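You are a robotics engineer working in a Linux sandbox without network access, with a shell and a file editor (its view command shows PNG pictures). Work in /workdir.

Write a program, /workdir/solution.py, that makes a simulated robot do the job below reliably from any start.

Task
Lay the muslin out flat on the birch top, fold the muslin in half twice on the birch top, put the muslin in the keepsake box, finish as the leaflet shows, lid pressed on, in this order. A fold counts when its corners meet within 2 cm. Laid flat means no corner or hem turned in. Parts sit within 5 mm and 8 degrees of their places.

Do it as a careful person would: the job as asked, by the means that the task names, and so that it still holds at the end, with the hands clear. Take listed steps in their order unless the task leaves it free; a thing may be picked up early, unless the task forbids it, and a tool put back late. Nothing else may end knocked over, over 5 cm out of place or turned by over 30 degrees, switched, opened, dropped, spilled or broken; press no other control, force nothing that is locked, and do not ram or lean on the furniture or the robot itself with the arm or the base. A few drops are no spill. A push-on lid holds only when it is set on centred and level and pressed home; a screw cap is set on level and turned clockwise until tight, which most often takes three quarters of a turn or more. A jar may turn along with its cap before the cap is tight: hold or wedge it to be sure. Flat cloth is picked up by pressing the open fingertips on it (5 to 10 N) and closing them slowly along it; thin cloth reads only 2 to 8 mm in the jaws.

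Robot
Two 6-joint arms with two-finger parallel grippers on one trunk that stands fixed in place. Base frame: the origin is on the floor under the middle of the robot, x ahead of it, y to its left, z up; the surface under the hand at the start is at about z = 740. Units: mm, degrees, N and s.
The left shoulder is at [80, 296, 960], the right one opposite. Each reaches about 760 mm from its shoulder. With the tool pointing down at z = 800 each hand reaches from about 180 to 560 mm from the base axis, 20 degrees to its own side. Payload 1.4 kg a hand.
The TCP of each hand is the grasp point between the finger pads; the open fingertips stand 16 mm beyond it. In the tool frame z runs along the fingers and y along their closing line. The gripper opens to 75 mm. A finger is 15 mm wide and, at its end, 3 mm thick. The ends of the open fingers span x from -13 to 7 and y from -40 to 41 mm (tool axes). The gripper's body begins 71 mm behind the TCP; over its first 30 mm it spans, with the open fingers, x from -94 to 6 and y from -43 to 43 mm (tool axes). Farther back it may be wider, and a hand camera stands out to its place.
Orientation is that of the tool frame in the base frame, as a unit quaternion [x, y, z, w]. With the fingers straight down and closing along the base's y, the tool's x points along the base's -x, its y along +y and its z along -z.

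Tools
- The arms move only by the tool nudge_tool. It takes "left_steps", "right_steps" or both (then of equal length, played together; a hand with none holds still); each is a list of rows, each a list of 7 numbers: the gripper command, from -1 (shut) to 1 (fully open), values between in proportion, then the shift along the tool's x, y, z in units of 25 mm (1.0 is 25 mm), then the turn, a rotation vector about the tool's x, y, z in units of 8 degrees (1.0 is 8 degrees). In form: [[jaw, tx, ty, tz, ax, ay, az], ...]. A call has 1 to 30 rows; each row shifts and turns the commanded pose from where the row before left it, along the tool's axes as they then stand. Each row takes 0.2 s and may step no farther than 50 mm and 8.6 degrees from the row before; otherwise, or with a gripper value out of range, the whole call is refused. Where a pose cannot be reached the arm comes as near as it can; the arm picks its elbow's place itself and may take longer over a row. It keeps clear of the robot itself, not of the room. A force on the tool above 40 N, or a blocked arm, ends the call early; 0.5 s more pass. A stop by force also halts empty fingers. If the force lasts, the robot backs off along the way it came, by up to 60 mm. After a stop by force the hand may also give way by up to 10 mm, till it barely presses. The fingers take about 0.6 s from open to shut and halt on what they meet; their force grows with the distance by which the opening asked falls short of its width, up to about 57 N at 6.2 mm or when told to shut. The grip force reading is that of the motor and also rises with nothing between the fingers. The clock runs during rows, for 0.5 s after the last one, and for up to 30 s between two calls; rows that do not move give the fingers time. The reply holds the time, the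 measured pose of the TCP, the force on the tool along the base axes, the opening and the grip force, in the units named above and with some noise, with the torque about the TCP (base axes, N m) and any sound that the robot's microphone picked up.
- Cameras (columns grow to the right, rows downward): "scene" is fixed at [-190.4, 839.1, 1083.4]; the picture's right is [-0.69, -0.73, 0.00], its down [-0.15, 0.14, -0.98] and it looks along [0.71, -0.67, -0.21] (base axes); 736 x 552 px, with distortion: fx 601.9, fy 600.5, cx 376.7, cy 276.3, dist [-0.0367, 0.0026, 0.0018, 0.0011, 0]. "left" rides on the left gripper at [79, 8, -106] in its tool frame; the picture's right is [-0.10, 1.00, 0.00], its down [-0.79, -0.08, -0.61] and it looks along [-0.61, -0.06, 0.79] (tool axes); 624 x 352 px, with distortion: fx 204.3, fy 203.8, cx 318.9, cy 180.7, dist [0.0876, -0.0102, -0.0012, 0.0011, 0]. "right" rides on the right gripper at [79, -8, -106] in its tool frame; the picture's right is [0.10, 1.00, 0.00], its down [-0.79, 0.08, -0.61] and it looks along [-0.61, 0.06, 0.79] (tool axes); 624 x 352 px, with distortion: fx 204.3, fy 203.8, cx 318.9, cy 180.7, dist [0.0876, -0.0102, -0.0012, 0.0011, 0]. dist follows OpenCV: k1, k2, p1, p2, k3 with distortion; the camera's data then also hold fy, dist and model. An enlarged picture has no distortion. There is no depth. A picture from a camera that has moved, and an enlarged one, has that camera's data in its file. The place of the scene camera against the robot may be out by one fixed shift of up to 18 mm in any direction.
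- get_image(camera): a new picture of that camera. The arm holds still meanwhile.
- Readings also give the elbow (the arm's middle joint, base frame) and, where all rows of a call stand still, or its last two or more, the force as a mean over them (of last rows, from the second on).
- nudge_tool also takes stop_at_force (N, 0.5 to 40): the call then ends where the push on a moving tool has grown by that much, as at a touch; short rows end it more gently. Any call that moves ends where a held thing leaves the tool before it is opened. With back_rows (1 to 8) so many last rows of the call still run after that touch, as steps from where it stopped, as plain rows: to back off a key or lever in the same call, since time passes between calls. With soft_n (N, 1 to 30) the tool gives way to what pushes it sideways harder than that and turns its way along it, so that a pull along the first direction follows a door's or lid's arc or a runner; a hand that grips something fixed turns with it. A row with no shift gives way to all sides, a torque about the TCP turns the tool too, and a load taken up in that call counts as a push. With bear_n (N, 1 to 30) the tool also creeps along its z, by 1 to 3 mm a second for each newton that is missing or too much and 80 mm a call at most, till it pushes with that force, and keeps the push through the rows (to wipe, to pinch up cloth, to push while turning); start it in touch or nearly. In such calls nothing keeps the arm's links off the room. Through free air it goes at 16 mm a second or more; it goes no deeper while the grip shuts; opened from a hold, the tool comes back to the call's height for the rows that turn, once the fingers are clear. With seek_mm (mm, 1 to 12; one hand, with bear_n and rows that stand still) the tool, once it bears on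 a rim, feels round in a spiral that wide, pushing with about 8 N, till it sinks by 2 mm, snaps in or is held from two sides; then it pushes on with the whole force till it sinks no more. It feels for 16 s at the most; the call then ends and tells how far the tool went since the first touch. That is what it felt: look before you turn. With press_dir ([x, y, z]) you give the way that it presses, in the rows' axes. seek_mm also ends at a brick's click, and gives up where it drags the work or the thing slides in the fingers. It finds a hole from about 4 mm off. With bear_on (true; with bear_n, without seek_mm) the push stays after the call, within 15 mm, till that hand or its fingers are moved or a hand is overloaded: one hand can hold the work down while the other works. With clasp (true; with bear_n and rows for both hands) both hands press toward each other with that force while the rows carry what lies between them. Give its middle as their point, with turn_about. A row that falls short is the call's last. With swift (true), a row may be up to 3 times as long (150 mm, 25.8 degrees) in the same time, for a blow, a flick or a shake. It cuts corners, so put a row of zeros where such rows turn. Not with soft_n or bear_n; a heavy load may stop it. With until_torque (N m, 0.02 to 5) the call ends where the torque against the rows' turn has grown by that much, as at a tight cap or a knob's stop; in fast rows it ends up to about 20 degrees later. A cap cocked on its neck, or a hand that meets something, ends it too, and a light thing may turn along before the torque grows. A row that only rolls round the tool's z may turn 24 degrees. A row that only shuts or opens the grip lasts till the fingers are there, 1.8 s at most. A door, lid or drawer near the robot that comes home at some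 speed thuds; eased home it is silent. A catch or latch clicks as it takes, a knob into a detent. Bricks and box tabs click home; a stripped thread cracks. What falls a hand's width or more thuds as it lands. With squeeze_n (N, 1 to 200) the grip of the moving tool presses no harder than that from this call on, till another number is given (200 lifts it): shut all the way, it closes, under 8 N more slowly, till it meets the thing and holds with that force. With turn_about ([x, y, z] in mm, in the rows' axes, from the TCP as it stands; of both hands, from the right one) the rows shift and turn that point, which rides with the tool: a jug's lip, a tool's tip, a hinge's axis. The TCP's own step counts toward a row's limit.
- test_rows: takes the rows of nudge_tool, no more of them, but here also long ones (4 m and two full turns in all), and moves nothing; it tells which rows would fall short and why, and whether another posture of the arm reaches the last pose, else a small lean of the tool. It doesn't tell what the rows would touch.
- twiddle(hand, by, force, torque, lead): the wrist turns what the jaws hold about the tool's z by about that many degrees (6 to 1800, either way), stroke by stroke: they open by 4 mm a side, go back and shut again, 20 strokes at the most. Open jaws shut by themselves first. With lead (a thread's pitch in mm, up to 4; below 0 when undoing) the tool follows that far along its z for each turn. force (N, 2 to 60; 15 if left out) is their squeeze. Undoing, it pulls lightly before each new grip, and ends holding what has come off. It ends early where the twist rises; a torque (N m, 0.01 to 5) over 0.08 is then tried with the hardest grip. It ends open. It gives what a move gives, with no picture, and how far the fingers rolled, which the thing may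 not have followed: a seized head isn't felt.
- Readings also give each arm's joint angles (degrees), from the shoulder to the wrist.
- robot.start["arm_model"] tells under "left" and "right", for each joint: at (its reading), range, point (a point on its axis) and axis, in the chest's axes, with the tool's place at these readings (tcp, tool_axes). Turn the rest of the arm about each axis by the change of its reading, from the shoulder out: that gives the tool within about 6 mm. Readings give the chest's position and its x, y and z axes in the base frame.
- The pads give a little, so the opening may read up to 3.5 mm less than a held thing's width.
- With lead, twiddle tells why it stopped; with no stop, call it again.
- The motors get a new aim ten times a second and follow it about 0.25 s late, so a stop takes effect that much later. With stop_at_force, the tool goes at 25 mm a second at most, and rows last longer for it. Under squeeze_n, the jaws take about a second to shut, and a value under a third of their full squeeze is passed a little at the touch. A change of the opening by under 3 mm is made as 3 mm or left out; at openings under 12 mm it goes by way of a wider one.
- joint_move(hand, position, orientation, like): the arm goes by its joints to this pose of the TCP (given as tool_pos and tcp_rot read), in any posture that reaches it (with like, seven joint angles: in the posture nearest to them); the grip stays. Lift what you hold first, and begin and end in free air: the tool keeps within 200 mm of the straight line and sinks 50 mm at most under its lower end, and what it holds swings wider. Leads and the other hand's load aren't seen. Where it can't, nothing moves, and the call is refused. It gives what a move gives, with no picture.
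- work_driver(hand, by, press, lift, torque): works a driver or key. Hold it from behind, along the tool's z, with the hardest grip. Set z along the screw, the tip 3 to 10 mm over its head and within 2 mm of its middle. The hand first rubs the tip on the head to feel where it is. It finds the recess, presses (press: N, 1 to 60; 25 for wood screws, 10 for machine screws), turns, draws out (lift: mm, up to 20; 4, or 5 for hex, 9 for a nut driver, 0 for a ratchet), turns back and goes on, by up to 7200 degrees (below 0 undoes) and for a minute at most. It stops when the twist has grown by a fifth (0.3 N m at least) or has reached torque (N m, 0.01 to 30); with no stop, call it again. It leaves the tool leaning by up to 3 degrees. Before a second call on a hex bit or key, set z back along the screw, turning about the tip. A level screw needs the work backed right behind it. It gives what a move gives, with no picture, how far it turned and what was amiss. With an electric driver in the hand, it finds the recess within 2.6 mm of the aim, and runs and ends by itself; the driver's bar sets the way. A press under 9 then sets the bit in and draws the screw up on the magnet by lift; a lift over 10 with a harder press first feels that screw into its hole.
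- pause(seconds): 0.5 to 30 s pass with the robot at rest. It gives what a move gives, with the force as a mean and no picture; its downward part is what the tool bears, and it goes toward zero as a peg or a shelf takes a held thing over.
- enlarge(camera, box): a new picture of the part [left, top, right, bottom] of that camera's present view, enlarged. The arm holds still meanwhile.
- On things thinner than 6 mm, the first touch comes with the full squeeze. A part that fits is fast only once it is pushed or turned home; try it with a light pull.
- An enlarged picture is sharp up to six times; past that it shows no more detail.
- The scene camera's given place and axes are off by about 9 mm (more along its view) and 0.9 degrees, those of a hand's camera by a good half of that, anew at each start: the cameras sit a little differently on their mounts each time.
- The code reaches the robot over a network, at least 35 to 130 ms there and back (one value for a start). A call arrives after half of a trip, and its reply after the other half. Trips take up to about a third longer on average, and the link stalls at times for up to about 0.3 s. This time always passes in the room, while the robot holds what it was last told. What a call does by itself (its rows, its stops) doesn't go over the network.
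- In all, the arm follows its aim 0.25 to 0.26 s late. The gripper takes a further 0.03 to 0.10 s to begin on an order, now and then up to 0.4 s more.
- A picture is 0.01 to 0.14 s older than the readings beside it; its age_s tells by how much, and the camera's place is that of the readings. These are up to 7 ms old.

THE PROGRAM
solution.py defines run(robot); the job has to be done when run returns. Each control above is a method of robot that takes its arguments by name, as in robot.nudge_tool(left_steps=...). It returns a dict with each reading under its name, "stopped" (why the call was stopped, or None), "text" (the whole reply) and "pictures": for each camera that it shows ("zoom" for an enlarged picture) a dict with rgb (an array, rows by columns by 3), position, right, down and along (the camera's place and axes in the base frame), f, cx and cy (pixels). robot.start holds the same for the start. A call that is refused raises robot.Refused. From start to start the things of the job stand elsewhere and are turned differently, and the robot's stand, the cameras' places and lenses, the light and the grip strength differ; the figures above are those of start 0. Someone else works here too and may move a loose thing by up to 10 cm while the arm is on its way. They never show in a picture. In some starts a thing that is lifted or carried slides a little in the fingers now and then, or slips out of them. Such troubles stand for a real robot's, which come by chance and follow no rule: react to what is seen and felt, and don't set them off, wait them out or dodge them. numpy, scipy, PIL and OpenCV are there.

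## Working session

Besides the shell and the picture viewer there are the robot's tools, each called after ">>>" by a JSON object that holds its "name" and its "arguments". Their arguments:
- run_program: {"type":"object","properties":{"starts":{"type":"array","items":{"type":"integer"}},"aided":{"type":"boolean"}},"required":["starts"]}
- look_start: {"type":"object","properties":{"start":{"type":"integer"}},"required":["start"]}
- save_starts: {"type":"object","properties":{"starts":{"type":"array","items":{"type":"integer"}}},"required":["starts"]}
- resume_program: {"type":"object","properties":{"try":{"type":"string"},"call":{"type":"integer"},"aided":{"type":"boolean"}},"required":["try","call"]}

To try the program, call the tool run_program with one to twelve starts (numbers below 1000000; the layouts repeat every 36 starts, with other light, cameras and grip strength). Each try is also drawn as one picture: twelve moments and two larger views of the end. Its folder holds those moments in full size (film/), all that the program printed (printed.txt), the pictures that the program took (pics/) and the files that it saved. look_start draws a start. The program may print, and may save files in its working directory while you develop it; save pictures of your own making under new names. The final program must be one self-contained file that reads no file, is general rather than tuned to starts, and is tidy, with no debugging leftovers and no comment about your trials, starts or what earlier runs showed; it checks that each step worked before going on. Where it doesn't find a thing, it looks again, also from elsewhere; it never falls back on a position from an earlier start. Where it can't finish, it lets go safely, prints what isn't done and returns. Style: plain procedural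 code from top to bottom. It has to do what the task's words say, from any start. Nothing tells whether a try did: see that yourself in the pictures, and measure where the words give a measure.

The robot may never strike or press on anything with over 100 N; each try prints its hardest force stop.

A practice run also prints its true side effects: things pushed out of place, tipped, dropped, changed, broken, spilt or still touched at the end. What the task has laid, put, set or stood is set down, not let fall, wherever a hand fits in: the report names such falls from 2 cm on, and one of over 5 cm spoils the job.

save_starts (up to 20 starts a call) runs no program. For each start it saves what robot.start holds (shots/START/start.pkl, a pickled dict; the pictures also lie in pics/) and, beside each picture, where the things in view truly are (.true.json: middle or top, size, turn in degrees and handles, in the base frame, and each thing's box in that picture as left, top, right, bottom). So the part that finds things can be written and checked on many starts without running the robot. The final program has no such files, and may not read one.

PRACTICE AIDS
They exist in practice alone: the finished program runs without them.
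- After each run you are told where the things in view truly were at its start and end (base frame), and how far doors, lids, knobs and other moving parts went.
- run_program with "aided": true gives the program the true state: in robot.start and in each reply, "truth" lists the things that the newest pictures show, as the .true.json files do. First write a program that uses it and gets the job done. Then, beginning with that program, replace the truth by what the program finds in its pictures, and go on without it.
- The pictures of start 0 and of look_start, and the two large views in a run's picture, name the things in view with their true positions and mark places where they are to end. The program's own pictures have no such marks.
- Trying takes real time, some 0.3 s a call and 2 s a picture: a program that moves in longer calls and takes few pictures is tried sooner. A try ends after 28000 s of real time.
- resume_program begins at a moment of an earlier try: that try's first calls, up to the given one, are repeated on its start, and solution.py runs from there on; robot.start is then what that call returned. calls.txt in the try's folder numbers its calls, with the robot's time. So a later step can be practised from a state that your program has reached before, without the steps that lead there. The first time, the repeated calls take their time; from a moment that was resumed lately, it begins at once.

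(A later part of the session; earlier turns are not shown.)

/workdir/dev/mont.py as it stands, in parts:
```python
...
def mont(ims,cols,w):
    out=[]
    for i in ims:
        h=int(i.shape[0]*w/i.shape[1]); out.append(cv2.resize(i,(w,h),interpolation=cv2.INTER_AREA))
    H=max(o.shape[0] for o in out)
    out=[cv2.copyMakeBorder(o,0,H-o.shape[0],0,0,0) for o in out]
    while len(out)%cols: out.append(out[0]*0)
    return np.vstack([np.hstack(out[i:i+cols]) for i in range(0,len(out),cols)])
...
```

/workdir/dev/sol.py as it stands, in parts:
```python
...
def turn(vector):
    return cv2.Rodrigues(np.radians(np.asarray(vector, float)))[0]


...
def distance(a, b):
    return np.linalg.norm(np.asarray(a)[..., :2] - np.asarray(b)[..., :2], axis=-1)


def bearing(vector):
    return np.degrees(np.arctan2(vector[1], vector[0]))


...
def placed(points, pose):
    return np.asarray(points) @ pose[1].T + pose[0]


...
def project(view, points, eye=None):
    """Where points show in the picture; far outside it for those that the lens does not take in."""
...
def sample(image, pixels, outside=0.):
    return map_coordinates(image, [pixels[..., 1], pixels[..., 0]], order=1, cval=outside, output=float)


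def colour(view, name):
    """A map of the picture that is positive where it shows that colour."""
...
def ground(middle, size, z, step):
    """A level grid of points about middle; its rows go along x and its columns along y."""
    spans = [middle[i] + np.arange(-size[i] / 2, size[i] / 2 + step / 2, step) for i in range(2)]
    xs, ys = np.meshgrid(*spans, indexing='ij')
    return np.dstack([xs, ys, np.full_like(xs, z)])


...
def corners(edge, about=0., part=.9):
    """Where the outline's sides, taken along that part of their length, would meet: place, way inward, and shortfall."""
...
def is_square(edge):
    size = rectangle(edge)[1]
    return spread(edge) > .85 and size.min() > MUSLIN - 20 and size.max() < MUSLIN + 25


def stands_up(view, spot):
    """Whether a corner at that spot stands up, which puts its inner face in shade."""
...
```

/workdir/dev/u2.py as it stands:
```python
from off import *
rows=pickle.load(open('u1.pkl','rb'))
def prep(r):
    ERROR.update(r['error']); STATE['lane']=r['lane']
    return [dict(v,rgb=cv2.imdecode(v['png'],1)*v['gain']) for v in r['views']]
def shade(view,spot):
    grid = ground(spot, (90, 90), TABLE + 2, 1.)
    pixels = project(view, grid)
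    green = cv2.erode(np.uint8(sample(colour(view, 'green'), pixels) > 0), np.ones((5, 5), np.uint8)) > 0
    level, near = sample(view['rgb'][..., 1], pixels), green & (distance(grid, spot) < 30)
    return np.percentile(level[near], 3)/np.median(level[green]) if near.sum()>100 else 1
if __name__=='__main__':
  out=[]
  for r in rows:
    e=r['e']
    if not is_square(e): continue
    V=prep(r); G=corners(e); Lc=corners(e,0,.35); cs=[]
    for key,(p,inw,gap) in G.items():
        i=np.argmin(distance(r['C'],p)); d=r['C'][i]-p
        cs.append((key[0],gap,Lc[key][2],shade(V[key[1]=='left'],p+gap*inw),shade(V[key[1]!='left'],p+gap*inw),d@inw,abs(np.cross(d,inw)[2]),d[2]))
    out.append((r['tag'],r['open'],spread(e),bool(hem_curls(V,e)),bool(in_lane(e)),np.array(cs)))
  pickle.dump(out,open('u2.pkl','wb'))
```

```bash
cd /workdir; python3 dev/st3.py 129; grep -h '!!' runs/129*/out.txt | grep -i force | cut -c1-400
```

```text
1 0:.26 L 1:.38 L 2:.41 L 3:.7 L 4:.93 g[14,19,1,10] b.88 5:.97 g[10,24,1,7] b.90 L 6:.95 g[1,6,8,21] b.90 7:.96 g[2,7,6,31] b.91 L 8:.84 g[2,3,4,11] b.72 !R U 9:.87 g[-1,13,2,1] b.76 !R U 10:.88 g[-2,-6,0,10] L 11:.88 b.88 L 12:.87 b.82 !R U 13:.88 g[-0,9,2,6] b.80 !? U 14:.88 L 15:.85 b.86 16:.66 L 17:.83 g[5,-1,6,11] b.81 !R U 18:.87 g[5,10,4,6] b.82
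5 0:.21 x l 1:.21 x L 2:.22 !S l 3:.43 L 4:.56 x l 5:.6 L 6:.94 g[9,6,7,11] b.84 L 7:.95 g[3,6,9,4] b.85 L 8:.95 g[14,7,-2,8] b.71 !R U 9:.97 g[7,5,-0,7] FLAT (deep) L 10:.83 b.72 !? U 11:.88 g[1,1,25,6] b.83 !R !R !R !R U 12:.85 L 13:.95 g[23,4,7,6] b.67 !R U 14:.95 g[16,4,7,6] b.88 15:.96 g[19,3,6,6] b.88 L 16:.95 g[1,10,21,4] b.66 !R U 17:.9 g[-2,4,20,4] b.69 !S !R U 18:.83 g[3,1,21,4] 19:.86 g[-6,7,24,3] L 20:.95 g[20,8,4,9] b.74
8 !S 0:.22 L 1:.63 L 2:.96 g[7,6,3,10] b.89 FLAT (deep) L 3:.87 b.92 L 4:.99 g[2,2,2,3] b.93 FLAT F 5:.52 g[2,3,2,3] once [274 279   5   6 270 275.] 6:.52 g[2,3,2,3] L 7:.59 L 8:.82 b.94 L 9:.86 b.84 L 10:.86 b.85 11:.81 12:.68 13:.61 !F L 14:.84 b.82 !R U 15:.83 b.80 !R !R !? !R U 16:.82 L 17:.96 g[10,5,4,13] b.86 FLAT (deep) L 18:.82 b.70 U 19:.83 b.74 !? U 20:.84
12 !F 0:.23 L 1:.88 g[3,6,4,6] b.73 U 2:.86 g[9,6,4,7] b.71 !R !? U 3:.87 g[3,-1,5,8] L 4:.97 g[7,11,2,6] b.84 FLAT (deep) L 5:.89 b.82 U 6:.97 g[6,5,4,6] FLAT !S x 7:.93 g[7,2,7,5] F 8:.52 g[1,2,16,4] once [ 21 294 274 274 255  33.] 9:.52 g[2,2,16,4] L 10:.48 g[5,3,8,15] !S L 11:.36 L 12:.5 L 13:.86 g[13,7,3,5] b.59 U 14:.86 g[12,5,4,8] b.58 U 15:.88 g[3,4,2,10] 16:.88 g[2,4,4,8] L 17:.96 g[9,3,4,21] b.94 !S 18:.97 g[8,3,2,17] b.94 L 19:.97 g[8,14,4,2] b.83 20:.98 g[7,15,4,5] b.89
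37 0:.26 L 1:.57 L 2:.83 b.72 !R U 3:.88 g[6,3,6,2] b.67 !R U 4:.97 g[3,9,8,2] L 5:.97 g[3,4,-3,12] b.87 FLAT (deep) L 6:.88 b.90 L 7:.91 g[-3,3,1,5] b.81 !R U 8:.98 g[11,10,-0,5] FLAT F 9:.5 g[5,2,5,5] once [274 274  19  24 263 263.] 10:.5 g[4,2,5,6] L 11:.86 b.89 L 12:.91 g[-5,1,2,17] b.87 L 13:.97 g[4,4,8,7] b.89 FLAT (deep) L 14:.79 b.70 U 15:.88 b.93 L 16:.98 g[-0,6,3,6] b.90 FLAT F 17:.51 g[3,5,0,7] once [273 278   4  10 270 275.] 18:.51 g[3,5,1,7] L 19:.61 L 20:.86
39 0:.23 L 1:.94 g[14,2,2,7] b.92 !R !R !R 2:.97 g[10,2,1,6] b.92 FLAT (deep) x l 3:.97 g[10,3,5,4] b.93 4:.98 g[12,2,3,9] b.91 L 5:.96 g[4,21,13,1] b.78 6:.98 g[3,13,11,1] b.83 L 7:.98 g[10,2,2,10] b.90 FLAT F 8:.52 g[3,3,6,6] once [264 268   8  12 259 263.] 9:.52 g[2,3,6,6] L 10:.53 L 11:.56 L 12:.6 L 13:.86 b.91 L 14:.92 g[12,-1,6,15] b.66 U 15:.97 g[2,3,10,10] L 16:.88 b.87 L 17:.93 g[13,2,12,11] b.71 U 18:.95 g[8,2,4,9] L 19:.89 b.87 L 20:.95 g[5,2,4,12] b.66
42 0:.27 L 1:.67 L 2:.95 g[9,-0,3,4] b.91 FLAT (deep) L 3:.82 b.84 !R U 4:.84 b.78 !R U 5:.84 L 6:.97 g[9,2,8,14] b.91 7:.98 g[9,2,7,16] b.91 L 8:.85 b.74 !R U 9:.84 b.71 !R U 10:.82 L 11:.93 g[7,-4,9,15] b.73 !R U 12:.95 g[-1,8,8,17] b.92 13:.97 g[-0,7,7,17] b.94 L 14:.85 b.71 !R U 15:.85 g[3,-3,1,5] b.65 !R U 16:.89 g[10,23,1,5] 17:.89 g[10,23,1,4] L 18:.94 g[12,2,3,25] b.75 !R U 19:.93 g[6,2,4,25] b.86 20:.97 g[7,5,3,20] b.87 L 21:.95 g[3,18,4,0] b.74 !? U 22:.96 g[4,10,6,2] FLAT
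46 0:.2 x l 1:.21 x L 2:.21 L 3:.47 L 4:.85 g[-1,7,5,7] b.78 !R U 5:.8 b.80 U 6:.72 L 7:.94 g[10,9,7,6] b.87 8:.94 g[8,9,6,7] b.87 L 9:.94 g[5,9,5,7] b.92 FLAT (deep) L 10:.85 b.88 L 11:.95 g[7,8,8,14] b.91 12:.97 g[7,7,7,5] b.90 FLAT F 13:.51 g[2,2,5,6] once [  6 276 271 270 265  18.] 14:.51 g[2,2,5,7] L 15:.63 L 16:.86 b.94 L 17:.76 b.86 L 18:.93 g[11,3,8,23] b.71 !R U 19:.91 g[10,4,7,18] b.82 !? U 20:.92 g[7,7,7,14] L 21:.84 b.80 !R U 22:.87 b.89
49 0:.22 L 1:.84 g[2,4,13,6] b.90 2:.89 g[7,4,11,6] b.91 L 3:.96 g[1,6,6,-3] b.64 !R U 4:.95 g[4,8,9,1] FLAT (deep) L 5:.83 b.81 U 6:.89 b.86 L 7:.94 g[6,2,11,4] b.66 !R U 8:.94 g[4,4,10,2] b.84 !R U 9:.94 g[4,-5,9,3] L 10:.93 g[5,8,2,8] b.63 !R U 11:.98 g[6,5,1,6] FLAT F 12:.52 g[3,3,1,2] once [274 278   7   5 270 274.] 13:.52 g[4,3,1,2] L 14:.85 b.76 U 15:.84 b.75 !? U 16:.84 L 17:.94 g[2,9,5,5] b.65 !R U 18:.92 g[3,2,4,4] b.80 !R U 19:.87 g[-5,-2,6,4] L 20:.97 g[10,6,7,2] b.83 FLAT (deep)
52 0:.24 L 1:.94 g[12,9,6,6] b.81 2:.97 g[21,7,0,6] b.90 L 3:.97 g[7,6,19,6] b.78 4:.98 g[6,8,6,6] b.78 FLAT (deep) L 5:.8 b.86 L 6:.92 g[5,6,8,7] b.71 !R U 7:.99 g[2,14,4,5] b.79 8:.98 g[1,17,4,5] b.82 L 9:.98 g[7,6,-1,17] b.84 10:.98 g[6,5,2,6] b.83 FLAT x 11:.95 g[9,6,0,6] F 12:.53 g[3,4,1,4] once [270 278   9  11 261 269.] 13:.53 g[2,3,1,4] L 14:.53 L 15:.79 b.69 !R U 16:.87 b.94 L 17:.98 g[10,2,2,10] b.91 FLAT (deep) L 18:.84 b.78 U 19:.84 b.83 !R U 20:.88
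57 0:.24 L 1:.56 L 2:.91 g[11,-11,,3,14] b.91 !R 3:.98 g[10,-1,3,4] b.91 !S L 4:.97 g[9,3,19,-2] b.68 !R U 5:.98 g[7,3,20,1] b.83 6:.97 g[7,4,8,-1] FLAT (deep) L 7:.89 b.90 L 8:.96 g[4,3,4,6] b.65 !R U 9:.99 g[3,4,6,5] FLAT F 10:.53 g[3,4,5,4] once [278 275   7   6 273 270.] 11:.53 g[3,3,4,4] L 12:.8 b.74 !R U 13:.89 b.79 !R U 14:.87 L 15:.93 g[8,5,11,6] b.66 !R U 16:.97 g[3,6,9,10] FLAT (deep) L 17:.9 b.81 !R U 18:.89 b.69 !R U 19:.84 l 20:.42
69 0:.27 L 1:.59 L 2:.98 g[1,9,6,1] b.96 FLAT (deep) L 3:.89 b.91 L 4:.97 g[5,3,6,6] b.66 !R U 5:.94 g[-1,7,8,5] FLAT F 6:.53 g[4,2,1,3] once [274 278  18   5 271 275.] 7:.53 g[4,1,1,3] L 8:.47 g[3,4,4,3] L 9:.46 g[0,3,4,4] L 10:.96 g[3,3,6,7] b.94 FLAT (deep) L 11:.8 b.76 !R U 12:.82 b.76 !R U 13:.83 L 14:.96 g[5,3,1,4] b.94 FLAT F 15:.49 g[3,2,1,4] once [274 275   6   6 269 270.] 16:.49 g[4,2,2,3] L 17:.82 b.82 !R U 18:.84 b.77 !R U 19:.84 L 20:.96 g[9,4,-0,1] b.89 FLAT (deep) L 21:.84 b.82
[84 t94]   !! nudge_tool ['stopped in row 1 (right hand): the force on the tool passed its limit at 41 N (the readings are from after the stop); the commanded pose is now the measured one'] ['lower', 'move', '<genexpr>', 'send', 'send'] ('right', array([ 11.1,  26.8, 133.8,  12.2,  -1. ,  10.6]), array([ 11.5,  19.5,   0. , 129.7,  28.7,  88.5,  10.9]))
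[436 t564]   !! nudge_tool ['stopped in row 3 (left hand): the force on the tool passed its limit at 40 N (the readings are from after the stop); the commanded pose is now the measured one'] ['g', 'pinch', 'close_on_cloth', 'send', 'send'] ('left', array([-47.8,  27.2, 145.1, -26.9,  -4.5,  -3.8]), array([ 48. ,  23.9,   0. , 146.3, -28.2,  93.5,   4.2])) ('right', array([  34.9,   56.6,   76.2,  
```

```bash
cd /workdir; for s in 42 69 49; do echo == $s; grep -E 'HEM|look [0-9]+ muslin|!!' runs/129_start$s/out.txt | sed -e 's/muslin (.*) //' -e 's/\[[0-9]* t[0-9]*\]//' | cut -c1-210 | sed -n 3,50p; done | head -130
```

```text
== 42
 look 2 0.95 754.0 {}
 look 3 0.82 766.0 {}
    HEM pressed l in 21 z 1.0 w 60.1 slope 1.5 corner 29,19 | r in 22 z 1.3 w 59.7 slope 2.0 corner 31,4 |
    HEM hover l in 21 z 1.9 w 59.7 slope 1.5 corner 29,19 | r in 22 z 2.1 w 59.7 slope 2.0 corner 31,4 |
    HEM sweep l in 15 z 1.3 w 46.8 slope 1.4 corner 23,18 | r in 21 z 1.8 w 46.4 slope 2.2 corner 31,4 |
    HEM sweep l in 11 z 1.7 w 32.8 slope 2.3 corner 21,15 | r in 17 z 2.4 w 32.4 slope 4.1 corner 34,7 |
    HEM sweep l in 6 z 1.7 w 19.9 slope 2.9 corner 17,12 | r in 8 z 2.2 w 19.1 slope 3.8 corner 23,5 |
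    HEM shut l in 4 z 1.7 w 2.7 slope 2.7 corner 5,14 | r in -2 z 3.0 w 2.3 slope 2.1 corner 3,5 |
    HEM bent l in 100 z 44.6 w 2.7 slope 39.4 corner 91,54 | r in 104 z 47.4 w 2.3 slope 39.4 corner 104,49 |
    HEM laid l in -4 z 27.1 w 2.7 slope 29.7 corner -10,37 | r in -6 z 27.2 w 2.3 slope 29.6 corner -3,27 |
   !! nudge_tool ['left hand out of reach, approached as far as the arm can: row 4 (row 4: the arm would meet the other arm; short by 6.0 mm and 4.0 degrees)', 'right hand out of reach, approached as far as the
 look 4 0.84 762.0 {}
    HEM pressed l in 22 z 1.5 w 60.1 slope 1.8 corner 33,14 | r in 23 z 1.8 w 60.1 slope 1.9 corner 26,1 |
    HEM hover l in 22 z 2.1 w 60.1 slope 1.7 corner 33,14 | r in 23 z 2.4 w 60.1 slope 1.9 corner 26,1 |
    HEM sweep l in 20 z 2.5 w 46.8 slope 2.3 corner 33,14 | r in 19 z 2.3 w 47.2 slope 1.9 corner 26,1 |
    HEM sweep l in 12 z 2.6 w 32.8 slope 2.6 corner 28,14 | r in 13 z 2.6 w 33.1 slope 3.0 corner 24,1 |
    HEM sweep l in 7 z 2.1 w 19.9 slope 2.9 corner 18,11 | r in 6 z 2.4 w 19.9 slope 2.6 corner 20,1 |
    HEM shut l in 6 z 2.3 w 2.7 slope 2.8 corner 7,16 | r in 2 z 3.3 w 2.3 slope 2.3 corner 7,3 |
    HEM bent l in 105 z 45.7 w 2.7 slope 39.8 corner 95,56 | r in 105 z 47.6 w 2.3 slope 39.6 corner 106,47 |
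    HEM laid l in -7 z 25.4 w 2.7 slope 6.1 corner -9,39 | r in -6 z 27.0 w 2.3 slope 17.0 corner -4,26 |
   !! nudge_tool ['left hand out of reach, approached as far as the arm can: row 4 (row 4: the arm would meet the other arm; short by 7.0 mm and 3.0 degrees)', 'right hand out of reach, approached as far as the
 look 5 0.84 758.0 {}
 look 6 0.97 753.0 {}
 look 7 0.98 756.0 {}
 look 8 0.85 758.0 {}
    HEM pressed l in 21 z 0.7 w 60.1 slope 1.4 corner 28,5 | r in 23 z 1.5 w 60.1 slope 2.2 corner 25,1 |
    HEM hover l in 21 z 1.5 w 60.1 slope 1.4 corner 28,5 | r in 23 z 2.3 w 60.1 slope 2.2 corner 25,1 |
    HEM sweep l in 18 z 1.5 w 47.2 slope 1.6 corner 26,4 | r in 21 z 2.1 w 46.8 slope 2.5 corner 28,1 |
    HEM sweep l in 14 z 2.1 w 32.8 slope 2.9 corner 22,10 | r in 14 z 2.2 w 32.8 slope 3.1 corner 31,3 |
    HEM sweep l in 7 z 1.4 w 19.9 slope 2.6 corner 20,12 | r in 0 z 1.9 w 18.7 slope 2.2 corner 13,8 |
    HEM shut l in 7 z 1.8 w 2.7 slope 2.7 corner 9,13 | r in -2 z 3.0 w 2.7 slope 1.6 corner 4,10 |
    HEM bent l in 105 z 47.8 w 2.7 slope 39.7 corner 97,55 | r in 103 z 49.6 w 2.7 slope 40.1 corner 100,55 |
    HEM laid l in -3 z 27.1 w 2.7 slope 29.7 corner -8,35 | r in -5 z 27.0 w 2.7 slope 29.9 corner -4,32 |
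   !! nudge_tool ['right hand out of reach, approached as far as the arm can: row 5 (row 5: the arm would meet the other arm; short by 18.0 mm and 5.0 degrees)'] ['unroll_hem', 'let_go', '<genexpr>', 'send', 's
 look 9 0.84 756.0 {}
    HEM pressed l in 22 z 1.3 w 60.1 slope 1.6 corner 30,3 | r in 21 z 1.5 w 60.1 slope 1.7 corner 20,2 |
    HEM hover l in 22 z 2.2 w 60.1 slope 1.6 corner 30,3 | r in 22 z 2.4 w 60.1 slope 1.8 corner 20,2 |
    HEM sweep l in 16 z 2.0 w 47.2 slope 1.5 corner 28,3 | r in 16 z 2.0 w 47.2 slope 1.5 corner 17,2 |
    HEM sweep l in 13 z 2.3 w 32.8 slope 2.6 corner 22,2 | r in 15 z 2.7 w 33.1 slope 3.2 corner 23,7 |
    HEM sweep l in 7 z 1.8 w 19.9 slope 2.8 corner 18,2 | r in 12 z 2.4 w 19.9 slope 3.9 corner 24,6 |
    HEM shut l in 6 z 1.9 w 2.7 slope 2.8 corner 8,4 | r in 7 z 2.7 w 2.7 slope 3.3 corner 13,7 |
    HEM bent l in 109 z 46.1 w 2.7 slope 39.5 corner 107,47 | r in 107 z 47.5 w 2.7 slope 39.7 corner 106,51 |
    HEM laid l in 1 z 26.6 w 2.7 slope 29.8 corner 0,27 | r in -1 z 27.8 w 2.7 slope 29.8 corner 1,30 |
   !! nudge_tool ['right hand out of reach, approached as far as the arm can: row 3 (row 3: the arm would meet the other arm; short by 7.0 mm and 3.0 degrees)', 'stopped in row 3 (left hand): the arm was blocke
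 look 10 0.82 766.0 {}
 look 11 0.93 757.0 {}
    HEM pressed l in 25 z 1.8 w 59.7 slope 2.5 corner 8,16 | r in 23 z 2.2 w 60.1 slope 2.2 corner -4,1 |
    HEM hover l in 25 z 2.9 w 59.7 slope 2.7 corner 8,16 | r in 24 z 2.8 w 60.1 slope 2.2 corner -4,1 |
== 69
 look 2 0.98 748.0 {}
 look 3 0.89 752.0 {}
 look 4 0.97 756.0 {}
    HEM pressed l in 22 z 1.1 w 60.2 slope 2.0 corner 3,15 | r in 24 z -0.2 w 59.9 slope 2.2 corner 9,10 |
    HEM hover l in 22 z 1.7 w 59.9 slope 2.0 corner 3,15 | r in 24 z 0.9 w 59.9 slope 2.1 corner 9,10 |
    HEM sweep l in 17 z 1.3 w 47.0 slope 1.5 corner 1,15 | r in 20 z 0.1 w 46.8 slope 1.9 corner 9,10 |
    HEM sweep l in 14 z 1.7 w 33.0 slope 2.8 corner -4,16 | r in 14 z 0.6 w 32.8 slope 2.6 corner 6,11 |
    HEM sweep l in 8 z 1.5 w 19.9 slope 3.5 corner -10,15 | r in 7 z 0.4 w 19.6 slope 3.5 corner 4,13 |
    HEM shut l in 7 z 1.6 w 2.2 slope 3.5 corner 1,15 | r in 4 z 0.5 w 2.2 slope 3.4 corner 4,13 |
    HEM bent l in 105 z 43.8 w 2.2 slope 39.1 corner 90,49 | r in 103 z 46.2 w 2.2 slope 39.4 corner 93,53 |
    HEM laid l in -4 z 27.0 w 2.2 slope 24.6 corner -16,35 | r in -4 z 26.8 w 2.2 slope 24.5 corner -10,36 |
   !! nudge_tool ['right hand out of reach, approached as far as the arm can: row 3 (row 3: the arm would meet the other arm; short by 5.0 mm and 7.0 degrees)'] ['unroll_hem', 'let_go', '<genexpr>', 'send', 'se
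 look 5 0.94 756.0 {}
 look 6 0.53 756.0 {}
 look 7 0.53 756.0 {}
 look 8 0.47 765.0 {}
 look 9 0.46 766.0 {}
 look 10 0.96 754.0 {}
 look 11 0.8 757.0 {}
    HEM pressed l in 22 z 1.0 w 59.6 slope 1.7 corner 25,1 | r in 21 z -0.7 w 59.6 slope 1.7 corner 32,1 |
    HEM hover l in 22 z 1.5 w 59.6 slope 1.7 corner 25,1 | r in 22 z 0.2 w 59.6 slope 1.7 corner 32,1 |
    HEM sweep l in 17 z 1.4 w 46.8 slope 1.9 corner 24,1 | r in 21 z 0.2 w 46.5 slope 2.2 corner 32,1 |
    HEM sweep l in 12 z 1.3 w 32.5 slope 2.2 corner 22,1 | r in 16 z 0.5 w 32.5 slope 3.4 corner 23,2 |
    HEM sweep l in 7 z 1.2 w 18.2 slope 2.7 corner 19,6 | r in 9 z 0.3 w 20.4 slope 3.6 corner 13,3 |
    HEM shut l in 6 z 1.6 w 2.5 slope 2.9 corner 7,4 | r in 3 z 1.0 w 3.9 slope 2.9 corner 7,4 |
    HEM bent l in 107 z 46.0 w 2.5 slope 39.0 corner 103,46 | r in 106 z 46.8 w 3.1 slope 39.5 corner 104,49 |
    HEM laid l in -1 z 25.8 w 2.5 slope 29.7 corner -3,25 | r in -3 z 27.5 w 3.1 slope 29.7 corner -2,28 |
   !! nudge_tool ['right hand out of reach, approached as far as the arm can: row 3 (row 3: the arm would meet the other arm; short by 6.0 mm and 7.0 degrees)'] ['unroll_hem', 'let_go', '<genexpr>', 'send', 'se
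 look 12 0.82 759.0 {}
    HEM pressed l in 23 z 1.3 w 59.9 slope 1.9 corner 14,3 | r in 26 z 0.2 w 59.4 slope 2.5 corner 24,2 |
    HEM hover l in 23 z 1.8 w 59.9 slope 1.9 corner 14,3 | r in 25 z 1.2 w 59.4 slope 2.6 corner 24,2 |
    HEM sweep l in 17 z 1.5 w 46.8 slope 1.8 corner 13,3 | r in 21 z 0.8 w 46.5 slope 2.5 corner 26,2 |
    HEM sweep l in 12 z 1.5 w 33.0 slope 2.4 corner 19,10 | r in 13 z 0.8 w 33.3 slope 3.7 corner 28,2 |
    HEM sweep l in 8 z 1.4 w 19.9 slope 2.9 corner 15,9 | r in 7 z 0.3 w 19.9 slope 3.1 corner 16,3 |
    HEM shut l in 8 z 1.8 w 2.8 slope 3.2 corner 12,4 | r in 4 z 0.9 w 2.2 slope 2.6 corner 10,2 |
    HEM bent l in 105 z 43.2 w 2.8 slope 39.3 corner 104,44 | r in 107 z 48.0 w 2.0 slope 39.3 corner 108,48 |
    HEM laid l in -1 z 27.4 w 2.8 slope 22.7 corner -1,28 | r in -4 z 25.3 w 2.2 slope 13.9 corner -2,25 |
   !! nudge_tool ['left hand out of reach, approached as far as the arm can: row 2 (row 2: the arm would meet the other arm; short by 5.0 mm and 3.0 degrees)', 'right hand out of reach, approached as far as the
 look 13 0.83 759.0 {}
 look 14 0.96 754.0 {}
 look 15 0.49 753.0 {}
 look 16 0.49 753.0 {}
 look 17 0.82 761.0 {}
    HEM pressed l in 23 z 1.0 w 59.9 slope 2.0 corner 33,4 | r in 22 z -0.4 w 59.4 slope 2.1 corner 35,2 |
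    HEM hover l in 23 z 1.6 w 59.6 slope 2.1 corner 33,4 | r in 23 z 0.4 w 59.4 slope 2.1 corner 35,2 |
    HEM sweep l in 17 z 1.4 w 46.8 slope 2.1 corner 32,5 | r in 18 z 0.1 w 47.3 slope 2.1 corner 35,2 |
    HEM sweep l in 11 z 1.4 w 32.8 slope 2.3 corner 23,3 | r in 14 z 0.4 w 33.3 slope 3.2 corner 28,2 |
    HEM sweep l in 9 z 1.2 w 18.2 slope 3.8 corner 16,4 | r in 6 z 0.0 w 19.9 slope 3.1 corner 12,4 |
== 49
 look 2 0.89 763.0 {}
 look 3 0.96 755.0 {}
    HEM pressed l in 21 z 0.2 w 60.0 slope 1.6 corner 0,15 | r in 22 z 1.2 w 59.6 slope 2.0 corner 6,14 |
    HEM hover l in 21 z 2.1 w 60.0 slope 1.5 corner 0,15 | r in 22 z 2.1 w 59.6 slope 2.0 corner 6,14 |
    HEM sweep l in 16 z 1.9 w 47.2 slope 1.7 corner -5,15 | r in 20 z 2.2 w 46.4 slope 2.7 corner 6,14 |
    HEM sweep l in 9 z 2.0 w 32.8 slope 1.9 corner -7,15 | r in 14 z 2.3 w 32.4 slope 3.4 corner 5,14 |
    HEM sweep l in 6 z 1.6 w 20.0 slope 2.1 corner -7,15 | r in 5 z 1.7 w 20.0 slope 2.9 corner -2,15 |
    HEM shut l in 8 z 2.0 w 2.4 slope 2.9 corner 6,15 | r in 2 z 2.4 w 2.4 slope 2.8 corner 4,15 |
    HEM bent l in 106 z 45.3 w 2.4 slope 39.7 corner 94,53 | r in 103 z 46.9 w 2.4 slope 39.1 corner 93,53 |
    HEM laid l in -1 z 27.2 w 2.4 slope 30.1 corner -9,35 | r in -0 z 26.6 w 2.4 slope 29.3 corner -6,34 |
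   !! nudge_tool ['right hand out of reach, approached as far as the arm can: row 4 (row 4: the arm would meet the other arm; short by 6.0 mm and 7.0 degrees)'] ['unroll_hem', 'let_go', '<genexpr>', 'send', 'se
 look 4 0.95 755.0 {}
 look 5 0.83 765.0 {}
    HEM pressed l in 23 z 1.1 w 60.0 slope 1.9 corner 35,17 | r in 26 z 1.6 w 59.6 slope 2.9 corner 28,3 |
    HEM hover l in 23 z 2.5 w 60.0 slope 2.2 corner 35,17 | r in 25 z 2.7 w 59.6 slope 2.9 corner 28,3 |
    HEM sweep l in 18 z 2.6 w 46.8 slope 2.6 corner 31,18 | r in 23 z 2.6 w 46.4 slope 3.2 corner 32,3 |
    HEM sweep l in 15 z 2.7 w 32.8 slope 3.5 corner 32,18 | r in 16 z 2.8 w 32.4 slope 4.0 corner 33,3 |
    HEM sweep l in 1 z 2.0 w 19.2 slope 2.0 corner 12,12 | r in 6 z 2.1 w 20.0 slope 3.4 corner 24,3 |
    HEM shut l in 1 z 2.2 w 2.4 slope 1.9 corner 3,13 | r in -1 z 2.2 w 2.4 slope 2.5 corner 4,7 |
    HEM bent l in 100 z 45.9 w 2.4 slope 39.0 corner 92,54 | r in 101 z 47.1 w 2.0 slope 39.5 corner 98,49 |
    HEM laid l in -5 z 27.5 w 2.4 slope 29.9 corner -10,35 | r in -8 z 23.7 w 2.0 slope 29.7 corner -8,26 |
 look 6 0.89 753.0 {}
 look 7 0.94 755.0 {}
    HEM pressed l in 22 z 1.4 w 60.0 slope 1.9 corner 3,15 | r in 22 z 1.2 w 59.6 slope 2.1 corner 2,14 |
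    HEM hover l in 23 z 2.7 w 60.0 slope 2.0 corner 3,15 | r in 23 z 2.3 w 59.6 slope 1.9 corner 2,14 |
    HEM sweep l in 18 z 2.8 w 46.8 slope 2.2 corner 3,15 | r in 20 z 2.3 w 46.8 slope 2.3 corner 1,14 |
    HEM sweep l in 15 z 2.9 w 32.8 slope 3.3 corner 3,15 | r in 17 z 2.6 w 32.4 slope 3.7 corner 2,14 |
    HEM sweep l in 3 z 2.2 w 20.0 slope 2.4 corner -5,15 | r in 10 z 2.2 w 20.0 slope 3.4 corner 2,14 |
    HEM shut l in 2 z 2.7 w 2.4 slope 2.4 corner 2,21 | r in 4 z 2.2 w 2.4 slope 2.6 corner 0,14 |
    HEM bent l in 104 z 49.2 w 2.4 slope 39.3 corner 89,61 | r in 102 z 47.0 w 2.4 slope 39.6 corner 88,49 |
    HEM laid l in -3 z 26.9 w 2.4 slope 29.8 corner -14,39 | r in -3 z 25.5 w 2.4 slope 29.6 corner -15,30 |
```

```bash
cd /workdir; grep -h '   strip' runs/129*/out.txt | cut -d']' -f2-; for s in 1 5 12 42 52 39 57; do echo == $s; grep -E 'UNCURL|STATE|look [0-9]+ muslin' runs/129_start$s/out.txt | sed -e 's/muslin (.*) //' -e 's/\[[0-9]* t[0-9]*\]//' | awk '/look/{l=$2" "$3} /STATE/{s=l" "$0; if(p){print "   ->",s; p=0}} /UNCURL/{if(!p)print s; print "      ",$0; p=1}' | cut -c1-150; done
```

```text
    strip [142.5 290.7] 398
    strip [137.  279.9] 0
    strip [136.5 282. ] 0
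    strip [138.  280.5] 0
    strip [137.6 279.7] 0
    strip [135.  280.3] 0
    strip [139.5 282. ] 0
    strip [140.  281.4] 2
    strip [136.6 280.3] 410
    strip [135. 279.] 0
    strip [138.9 280.8] 0
== 1
4 0.93     STATE 2:19,2,15(14) 3:30,38,6(19) 1:-1,0,6(1) 0:-2,3,1(10)
           UNCURL left 2 open 0.9 ends z 2.8 corner in 0 up 7
           UNCURL right 3 open 1.8 ends z 1.4 corner in 8 up 10
   -> 5 0.97     STATE 2:8,6,11(10) 3:25,28,17(24) 1:-1,-2,6(1) 0:-3,0,1(7)
6 0.95     STATE 1:-2,2,1(1) 0:8,-1,13(6) 2:3,3,1(8) 3:12,20,1(21)
           UNCURL right 3 open 2.1 ends z -1.3 corner in 1 up 1
   -> 7 0.96     STATE 1:-1,2,1(2) 0:8,1,12(7) 2:1,4,1(6) 3:28,34,1(31)
== 5
14 0.95     STATE 3:3,25,24(16) 0:-2,2,6(4) 2:8,-1,1(7) 1:1,3,1(6)
           UNCURL left 3 open 1.8 ends z 2.0 corner in -2 up 13
   -> 15 0.96     STATE 3:7,25,17(19) 0:-2,2,6(3) 2:7,-2,1(6) 1:2,3,1(6)
18 0.83     STATE 2:-5,5,1(3) 1:-16,15,6(1) 3:11,20,1(21) 0:1,2,1(4)
           UNCURL left 3 open 1.8 ends z 3.9 corner in 0 up -4
   -> 19 0.86     STATE 2:-14,0,1(-6) 1:-7,15,6(7) 3:14,25,0(24) 0:0,2,1(3)
== 12
15 0.88     STATE 2:15,8,19(3) 3:21,29,16(4) 1:-3,4,1(2) 0:3,3,10(10)
           UNCURL right 0 open 1.3 ends z 0.3 corner in -0 up 9
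   -> 16 0.88     STATE 2:18,8,19(2) 3:21,28,16(4) 1:-1,4,1(4) 0:3,3,8(8)
17 0.96     STATE 1:4,10,12(9) 0:-6,5,1(3) 2:-2,3,1(4) 3:15,17,14(21)
           UNCURL left 1 open 1.0 ends z 1.8 corner in 3 up -1
           UNCURL right 3 open 1.8 ends z 2.3 corner in -2 up 8
   -> 18 0.97     STATE 1:7,8,10(8) 0:-2,2,1(3) 2:-4,2,1(2) 3:10,9,9(17)
19 0.97     STATE 2:11,5,18(8) 3:7,9,1(14) 1:-2,3,1(4) 0:-2,2,10(2)
           UNCURL right 3 open 1.4 ends z 0.5 corner in -0 up 0
   -> 20 0.98     STATE 2:10,4,18(7) 3:14,8,1(15) 1:-2,4,1(4) 0:0,2,11(5)
== 42
6 0.97     STATE 3:11,6,13(9) 2:2,-1,1(2) 0:4,0,1(8) 1:20,23,1(14)
           UNCURL left 3 open 1.2 ends z 2.1 corner in 1 up 5
   -> 7 0.98     STATE 3:7,6,16(9) 2:3,0,1(2) 0:2,-1,1(7) 1:21,22,1(16)
12 0.95     STATE 3:-2,1,8(-1) 2:7,-2,1(8) 0:3,0,1(8) 1:17,18,2(17)
           UNCURL right 1 open 1.6 ends z -1.5 corner in -2 up 2
   -> 13 0.97     STATE 3:-1,1,8(-0) 2:5,0,1(7) 0:2,1,1(7) 1:18,21,1(17)
19 0.93     STATE 3:-1,13,15(6) 2:-1,4,4(2) 0:3,0,9(4) 1:16,18,1(25)
           UNCURL right 1 open 1.6 ends z -0.6 corner in -4 up 3
   -> 20 0.97     STATE 3:4,10,16(7) 2:6,1,3(5) 0:-3,4,10(3) 1:21,20,1(20)
== 52
1 0.94     STATE 3:12,22,1(12) 2:14,6,13(9) 0:-5,-3,3(6) 1:4,3,8(6)
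           UNCURL left 3 open 1.6 ends z 2.1 corner in 11 up -2
           UNCURL right 2 open 1.2 ends z 3.0 corner in -0 up 2
   -> 2 0.97     STATE 3:27,28,1(21) 2:9,4,11(7) 0:-5,-4,1(0) 1:4,2,8(6)
3 0.97     STATE 0:5,4,8(7) 1:6,8,9(6) 3:21,24,12(19) 2:2,3,3(6)
           UNCURL left 3 open 1.6 ends z 1.6 corner in -1 up 14
   -> 4 0.98     STATE 0:4,3,8(6) 1:6,8,9(8) 3:1,3,9(6) 2:1,4,3(6)
7 0.99     STATE 0:5,-1,4(2) 1:5,16,5(14) 3:1,3,9(4) 2:2,-1,1(5)
           UNCURL right 1 open 0.0 ends z 2.2 corner in -0 up -2
   -> 8 0.98     STATE 0:2,-2,4(1) 1:11,16,1(17) 3:0,2,9(4) 2:1,1,1(5)
9 0.98     STATE 3:2,6,1(7) 2:8,1,15(6) 0:-5,-4,2(-1) 1:10,16,13(17)
           UNCURL right 1 open 1.6 ends z -0.5 corner in -1 up 13
   -> 10 0.98     STATE 3:3,6,1(6) 2:10,0,15(5) 0:-5,-1,2(2) 1:-1,6,5(6)
== 39
1 0.94     STATE 3:26,7,1(14) 2:-2,5,1(2) 0:-4,-1,3(2) 1:2,2,1(7)
           UNCURL left 3 open 1.0 ends z 2.0 corner in 0 up -1
   -> 2 0.97     STATE 3:15,10,1(10) 2:-3,4,1(2) 0:-5,-3,3(1) 1:1,4,1(6)
3 0.97     STATE 3:17,10,1(10) 2:0,3,1(3) 0:-2,-1,3(5) 1:-1,-1,1(4)
           UNCURL left 3 open 1.0 ends z 2.1 corner in -0 up -2
   -> 4 0.98     STATE 3:14,11,1(12) 2:-2,3,1(2) 0:-3,1,4(3) 1:-3,-1,1(9)
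5 0.96     STATE 0:1,0,1(4) 1:16,14,26(21) 3:7,11,8(13) 2:-4,4,6(1)
           UNCURL right 1 open 1.8 ends z 2.3 corner in -0 up 8
           UNCURL left 3 open 0.3 ends z 7.2 corner in -0 up 1
   -> 6 0.98     STATE 0:3,1,1(3) 1:13,9,3(13) 3:7,9,8(11) 2:-5,1,6(1)
== 57
2 0.91     STATE 3:4,11,4(11) 2:-15,-6,7(-11) 0:-1,-3,1(3) 1:15,-1,1(14)
           UNCURL left 3 open 1.7 ends z 2.0 corner in 1 up -2
           UNCURL right 1 open 0.0 ends z 0.2 corner in -4 up -0
   -> 3 0.98     STATE 3:6,10,1(10) 2:-5,1,3(-1) 0:1,-3,1(3) 1:1,-3,1(4)
5 0.98     STATE 0:9,2,12(7) 1:0,1,12(3) 3:13,15,18(20) 2:-2,-1,7(1)
           UNCURL left 3 open 1.4 ends z 3.9 corner in -3 up 12
   -> 6 0.97     STATE 0:9,3,12(7) 1:1,1,12(4) 3:4,2,1(8) 2:-4,0,7(-1)
```

```bash
cd /workdir/dev; python3 vl3.py 129 1:4:14,5:12:17,42:11:21,12:16:21 6
```

```text
(no output)
```

View /workdir/dev/a.png

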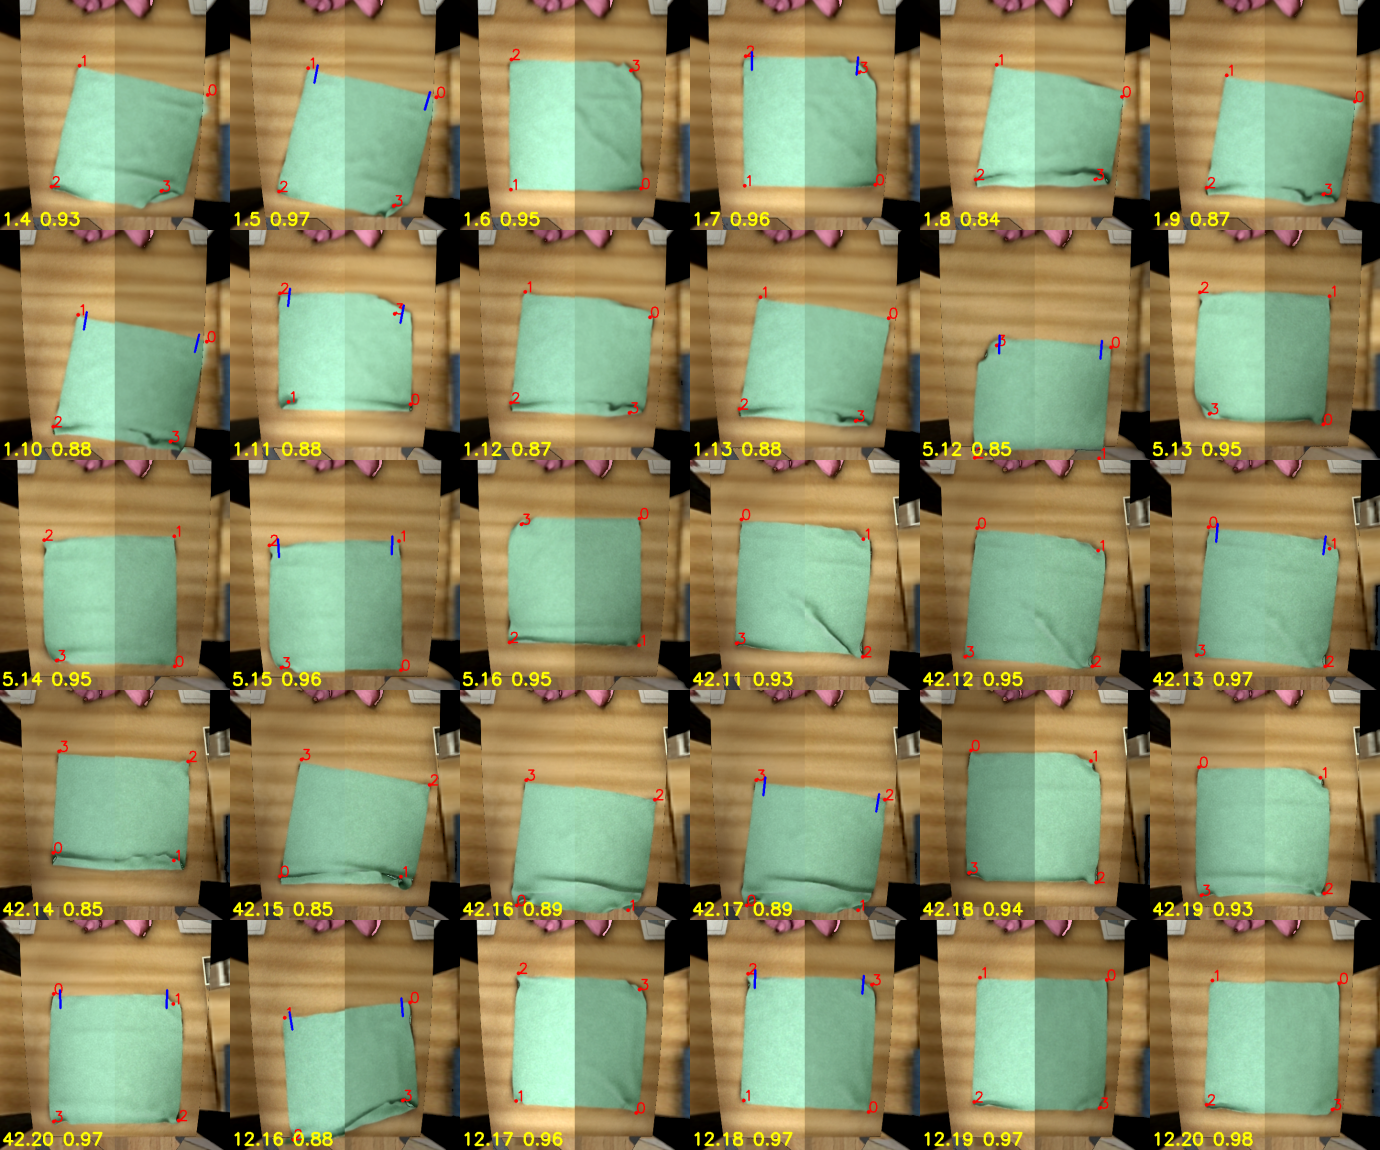

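```bash
cd /workdir/dev; cat u1.py; sed -i 's/(125, *126, *127, *128)/(125,126,127,128,129)/' u1.py; grep -n 12 u1.py
```

```text
from off import *
rows=[]; KEYS=None
for run in (125,126,127,128):
  for r in runs(run):
    L=pickle.load(open(r+'/log.pkl','rb')); ERROR.update(L['error']); MOUNT.update(L['mount']); STATE.update(L['state']); O=[v for v in L['views'] if 'see_muslin' in v['tag']]
    KEYS=[k for k in O[0] if k not in ('rgb','truth','things') and not isinstance(O[0][k],dict)]
    for k in range(len(O)//2):
        views=[dict(v,rgb=cv2.imdecode(v['png'],1)*v['gain']) for v in O[2*k:2*k+2]]; m=views[1]['truth']['muslin']; e=muslin_outline(views,lane(120))
        if e is None or m['lies_open']<.4: continue
        rows.append(dict(tag=f'{run}.{sno(r)}.{k}',e=e,C=np.array(m['own_corners'],float),open=m['lies_open'],top=m['top_z'],lane=STATE['lane'].copy(),error={h:ERROR[h].copy() for h in HANDS},t=views[0]['t'],
           views=[{k:v[k] for k in v if k in KEYS} for v in views]))
pickle.dump(rows,open('u1.pkl','wb')); print(len(rows))
3:for run in (125,126,127,128,129):
8:        views=[dict(v,rgb=cv2.imdecode(v['png'],1)*v['gain']) for v in O[2*k:2*k+2]]; m=views[1]['truth']['muslin']; e=muslin_outline(views,lane(120))
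```

```bash
cd /workdir/dev; python3 u1.py; cat > t107.py <<'E'
from u2 import *
out=[]
for r in rows:
    e=r['e']
    if not is_square(e): continue
    G=corners(e); V=None
    for key,(p,inw,gap) in G.items():
        if gap<9: continue
        V=V or prep(r); i=np.argmin(distance(r['C'],p)); d=r['C'][i]-p
        R=turn(bearing(inw)*Z); g=placed(ground((15,0),(80,100),0,1.),(p+gap*inw+2*Z,R))
        ims=[sample(V[k]['rgb'][...,1],project(V[k],g)) for k in (key[1]=='left',key[1]!='left')]
        gm=[sample(colour(V[k],'green'),project(V[k],g))>0 for k in (key[1]=='left',key[1]!='left')]
        out.append(dict(tag=r['tag'],end=key[0],hand=key[1],gap=gap,d=np.array([d@inw,abs(np.cross(d,inw)[2]),d[2]]),ims=ims,gm=gm,su=stands_up(V[key[1]=='left'],p+gap*inw)))
pickle.dump(out,open('t107.pkl','wb')); print(len(out))
for end in (-1,1):
    ims=[]
    for o in sorted([o for o in out if o['end']==end and o['gap']>11.5],key=lambda o:o['d'][2])[::2]:
        im=np.hstack([np.clip(i/np.median(i[m])*170,0,255)[::-1] for i,m in zip(o['ims'],o['gm'])]).astype(np.uint8); im=cv2.cvtColor(im,cv2.COLOR_GRAY2BGR)
        cv2.putText(im,'z%.0f g%.0f %s'%(o['d'][2],o['gap'],'U'*int(o['su'])),(2,78),0,.5,(0,0,255),1); ims.append(im)
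    cv2.imwrite('a%d.png'%end,mont(ims,7,200)); print(len(ims))
E
python3 t107.py
```

```text
821
407
54
76
```

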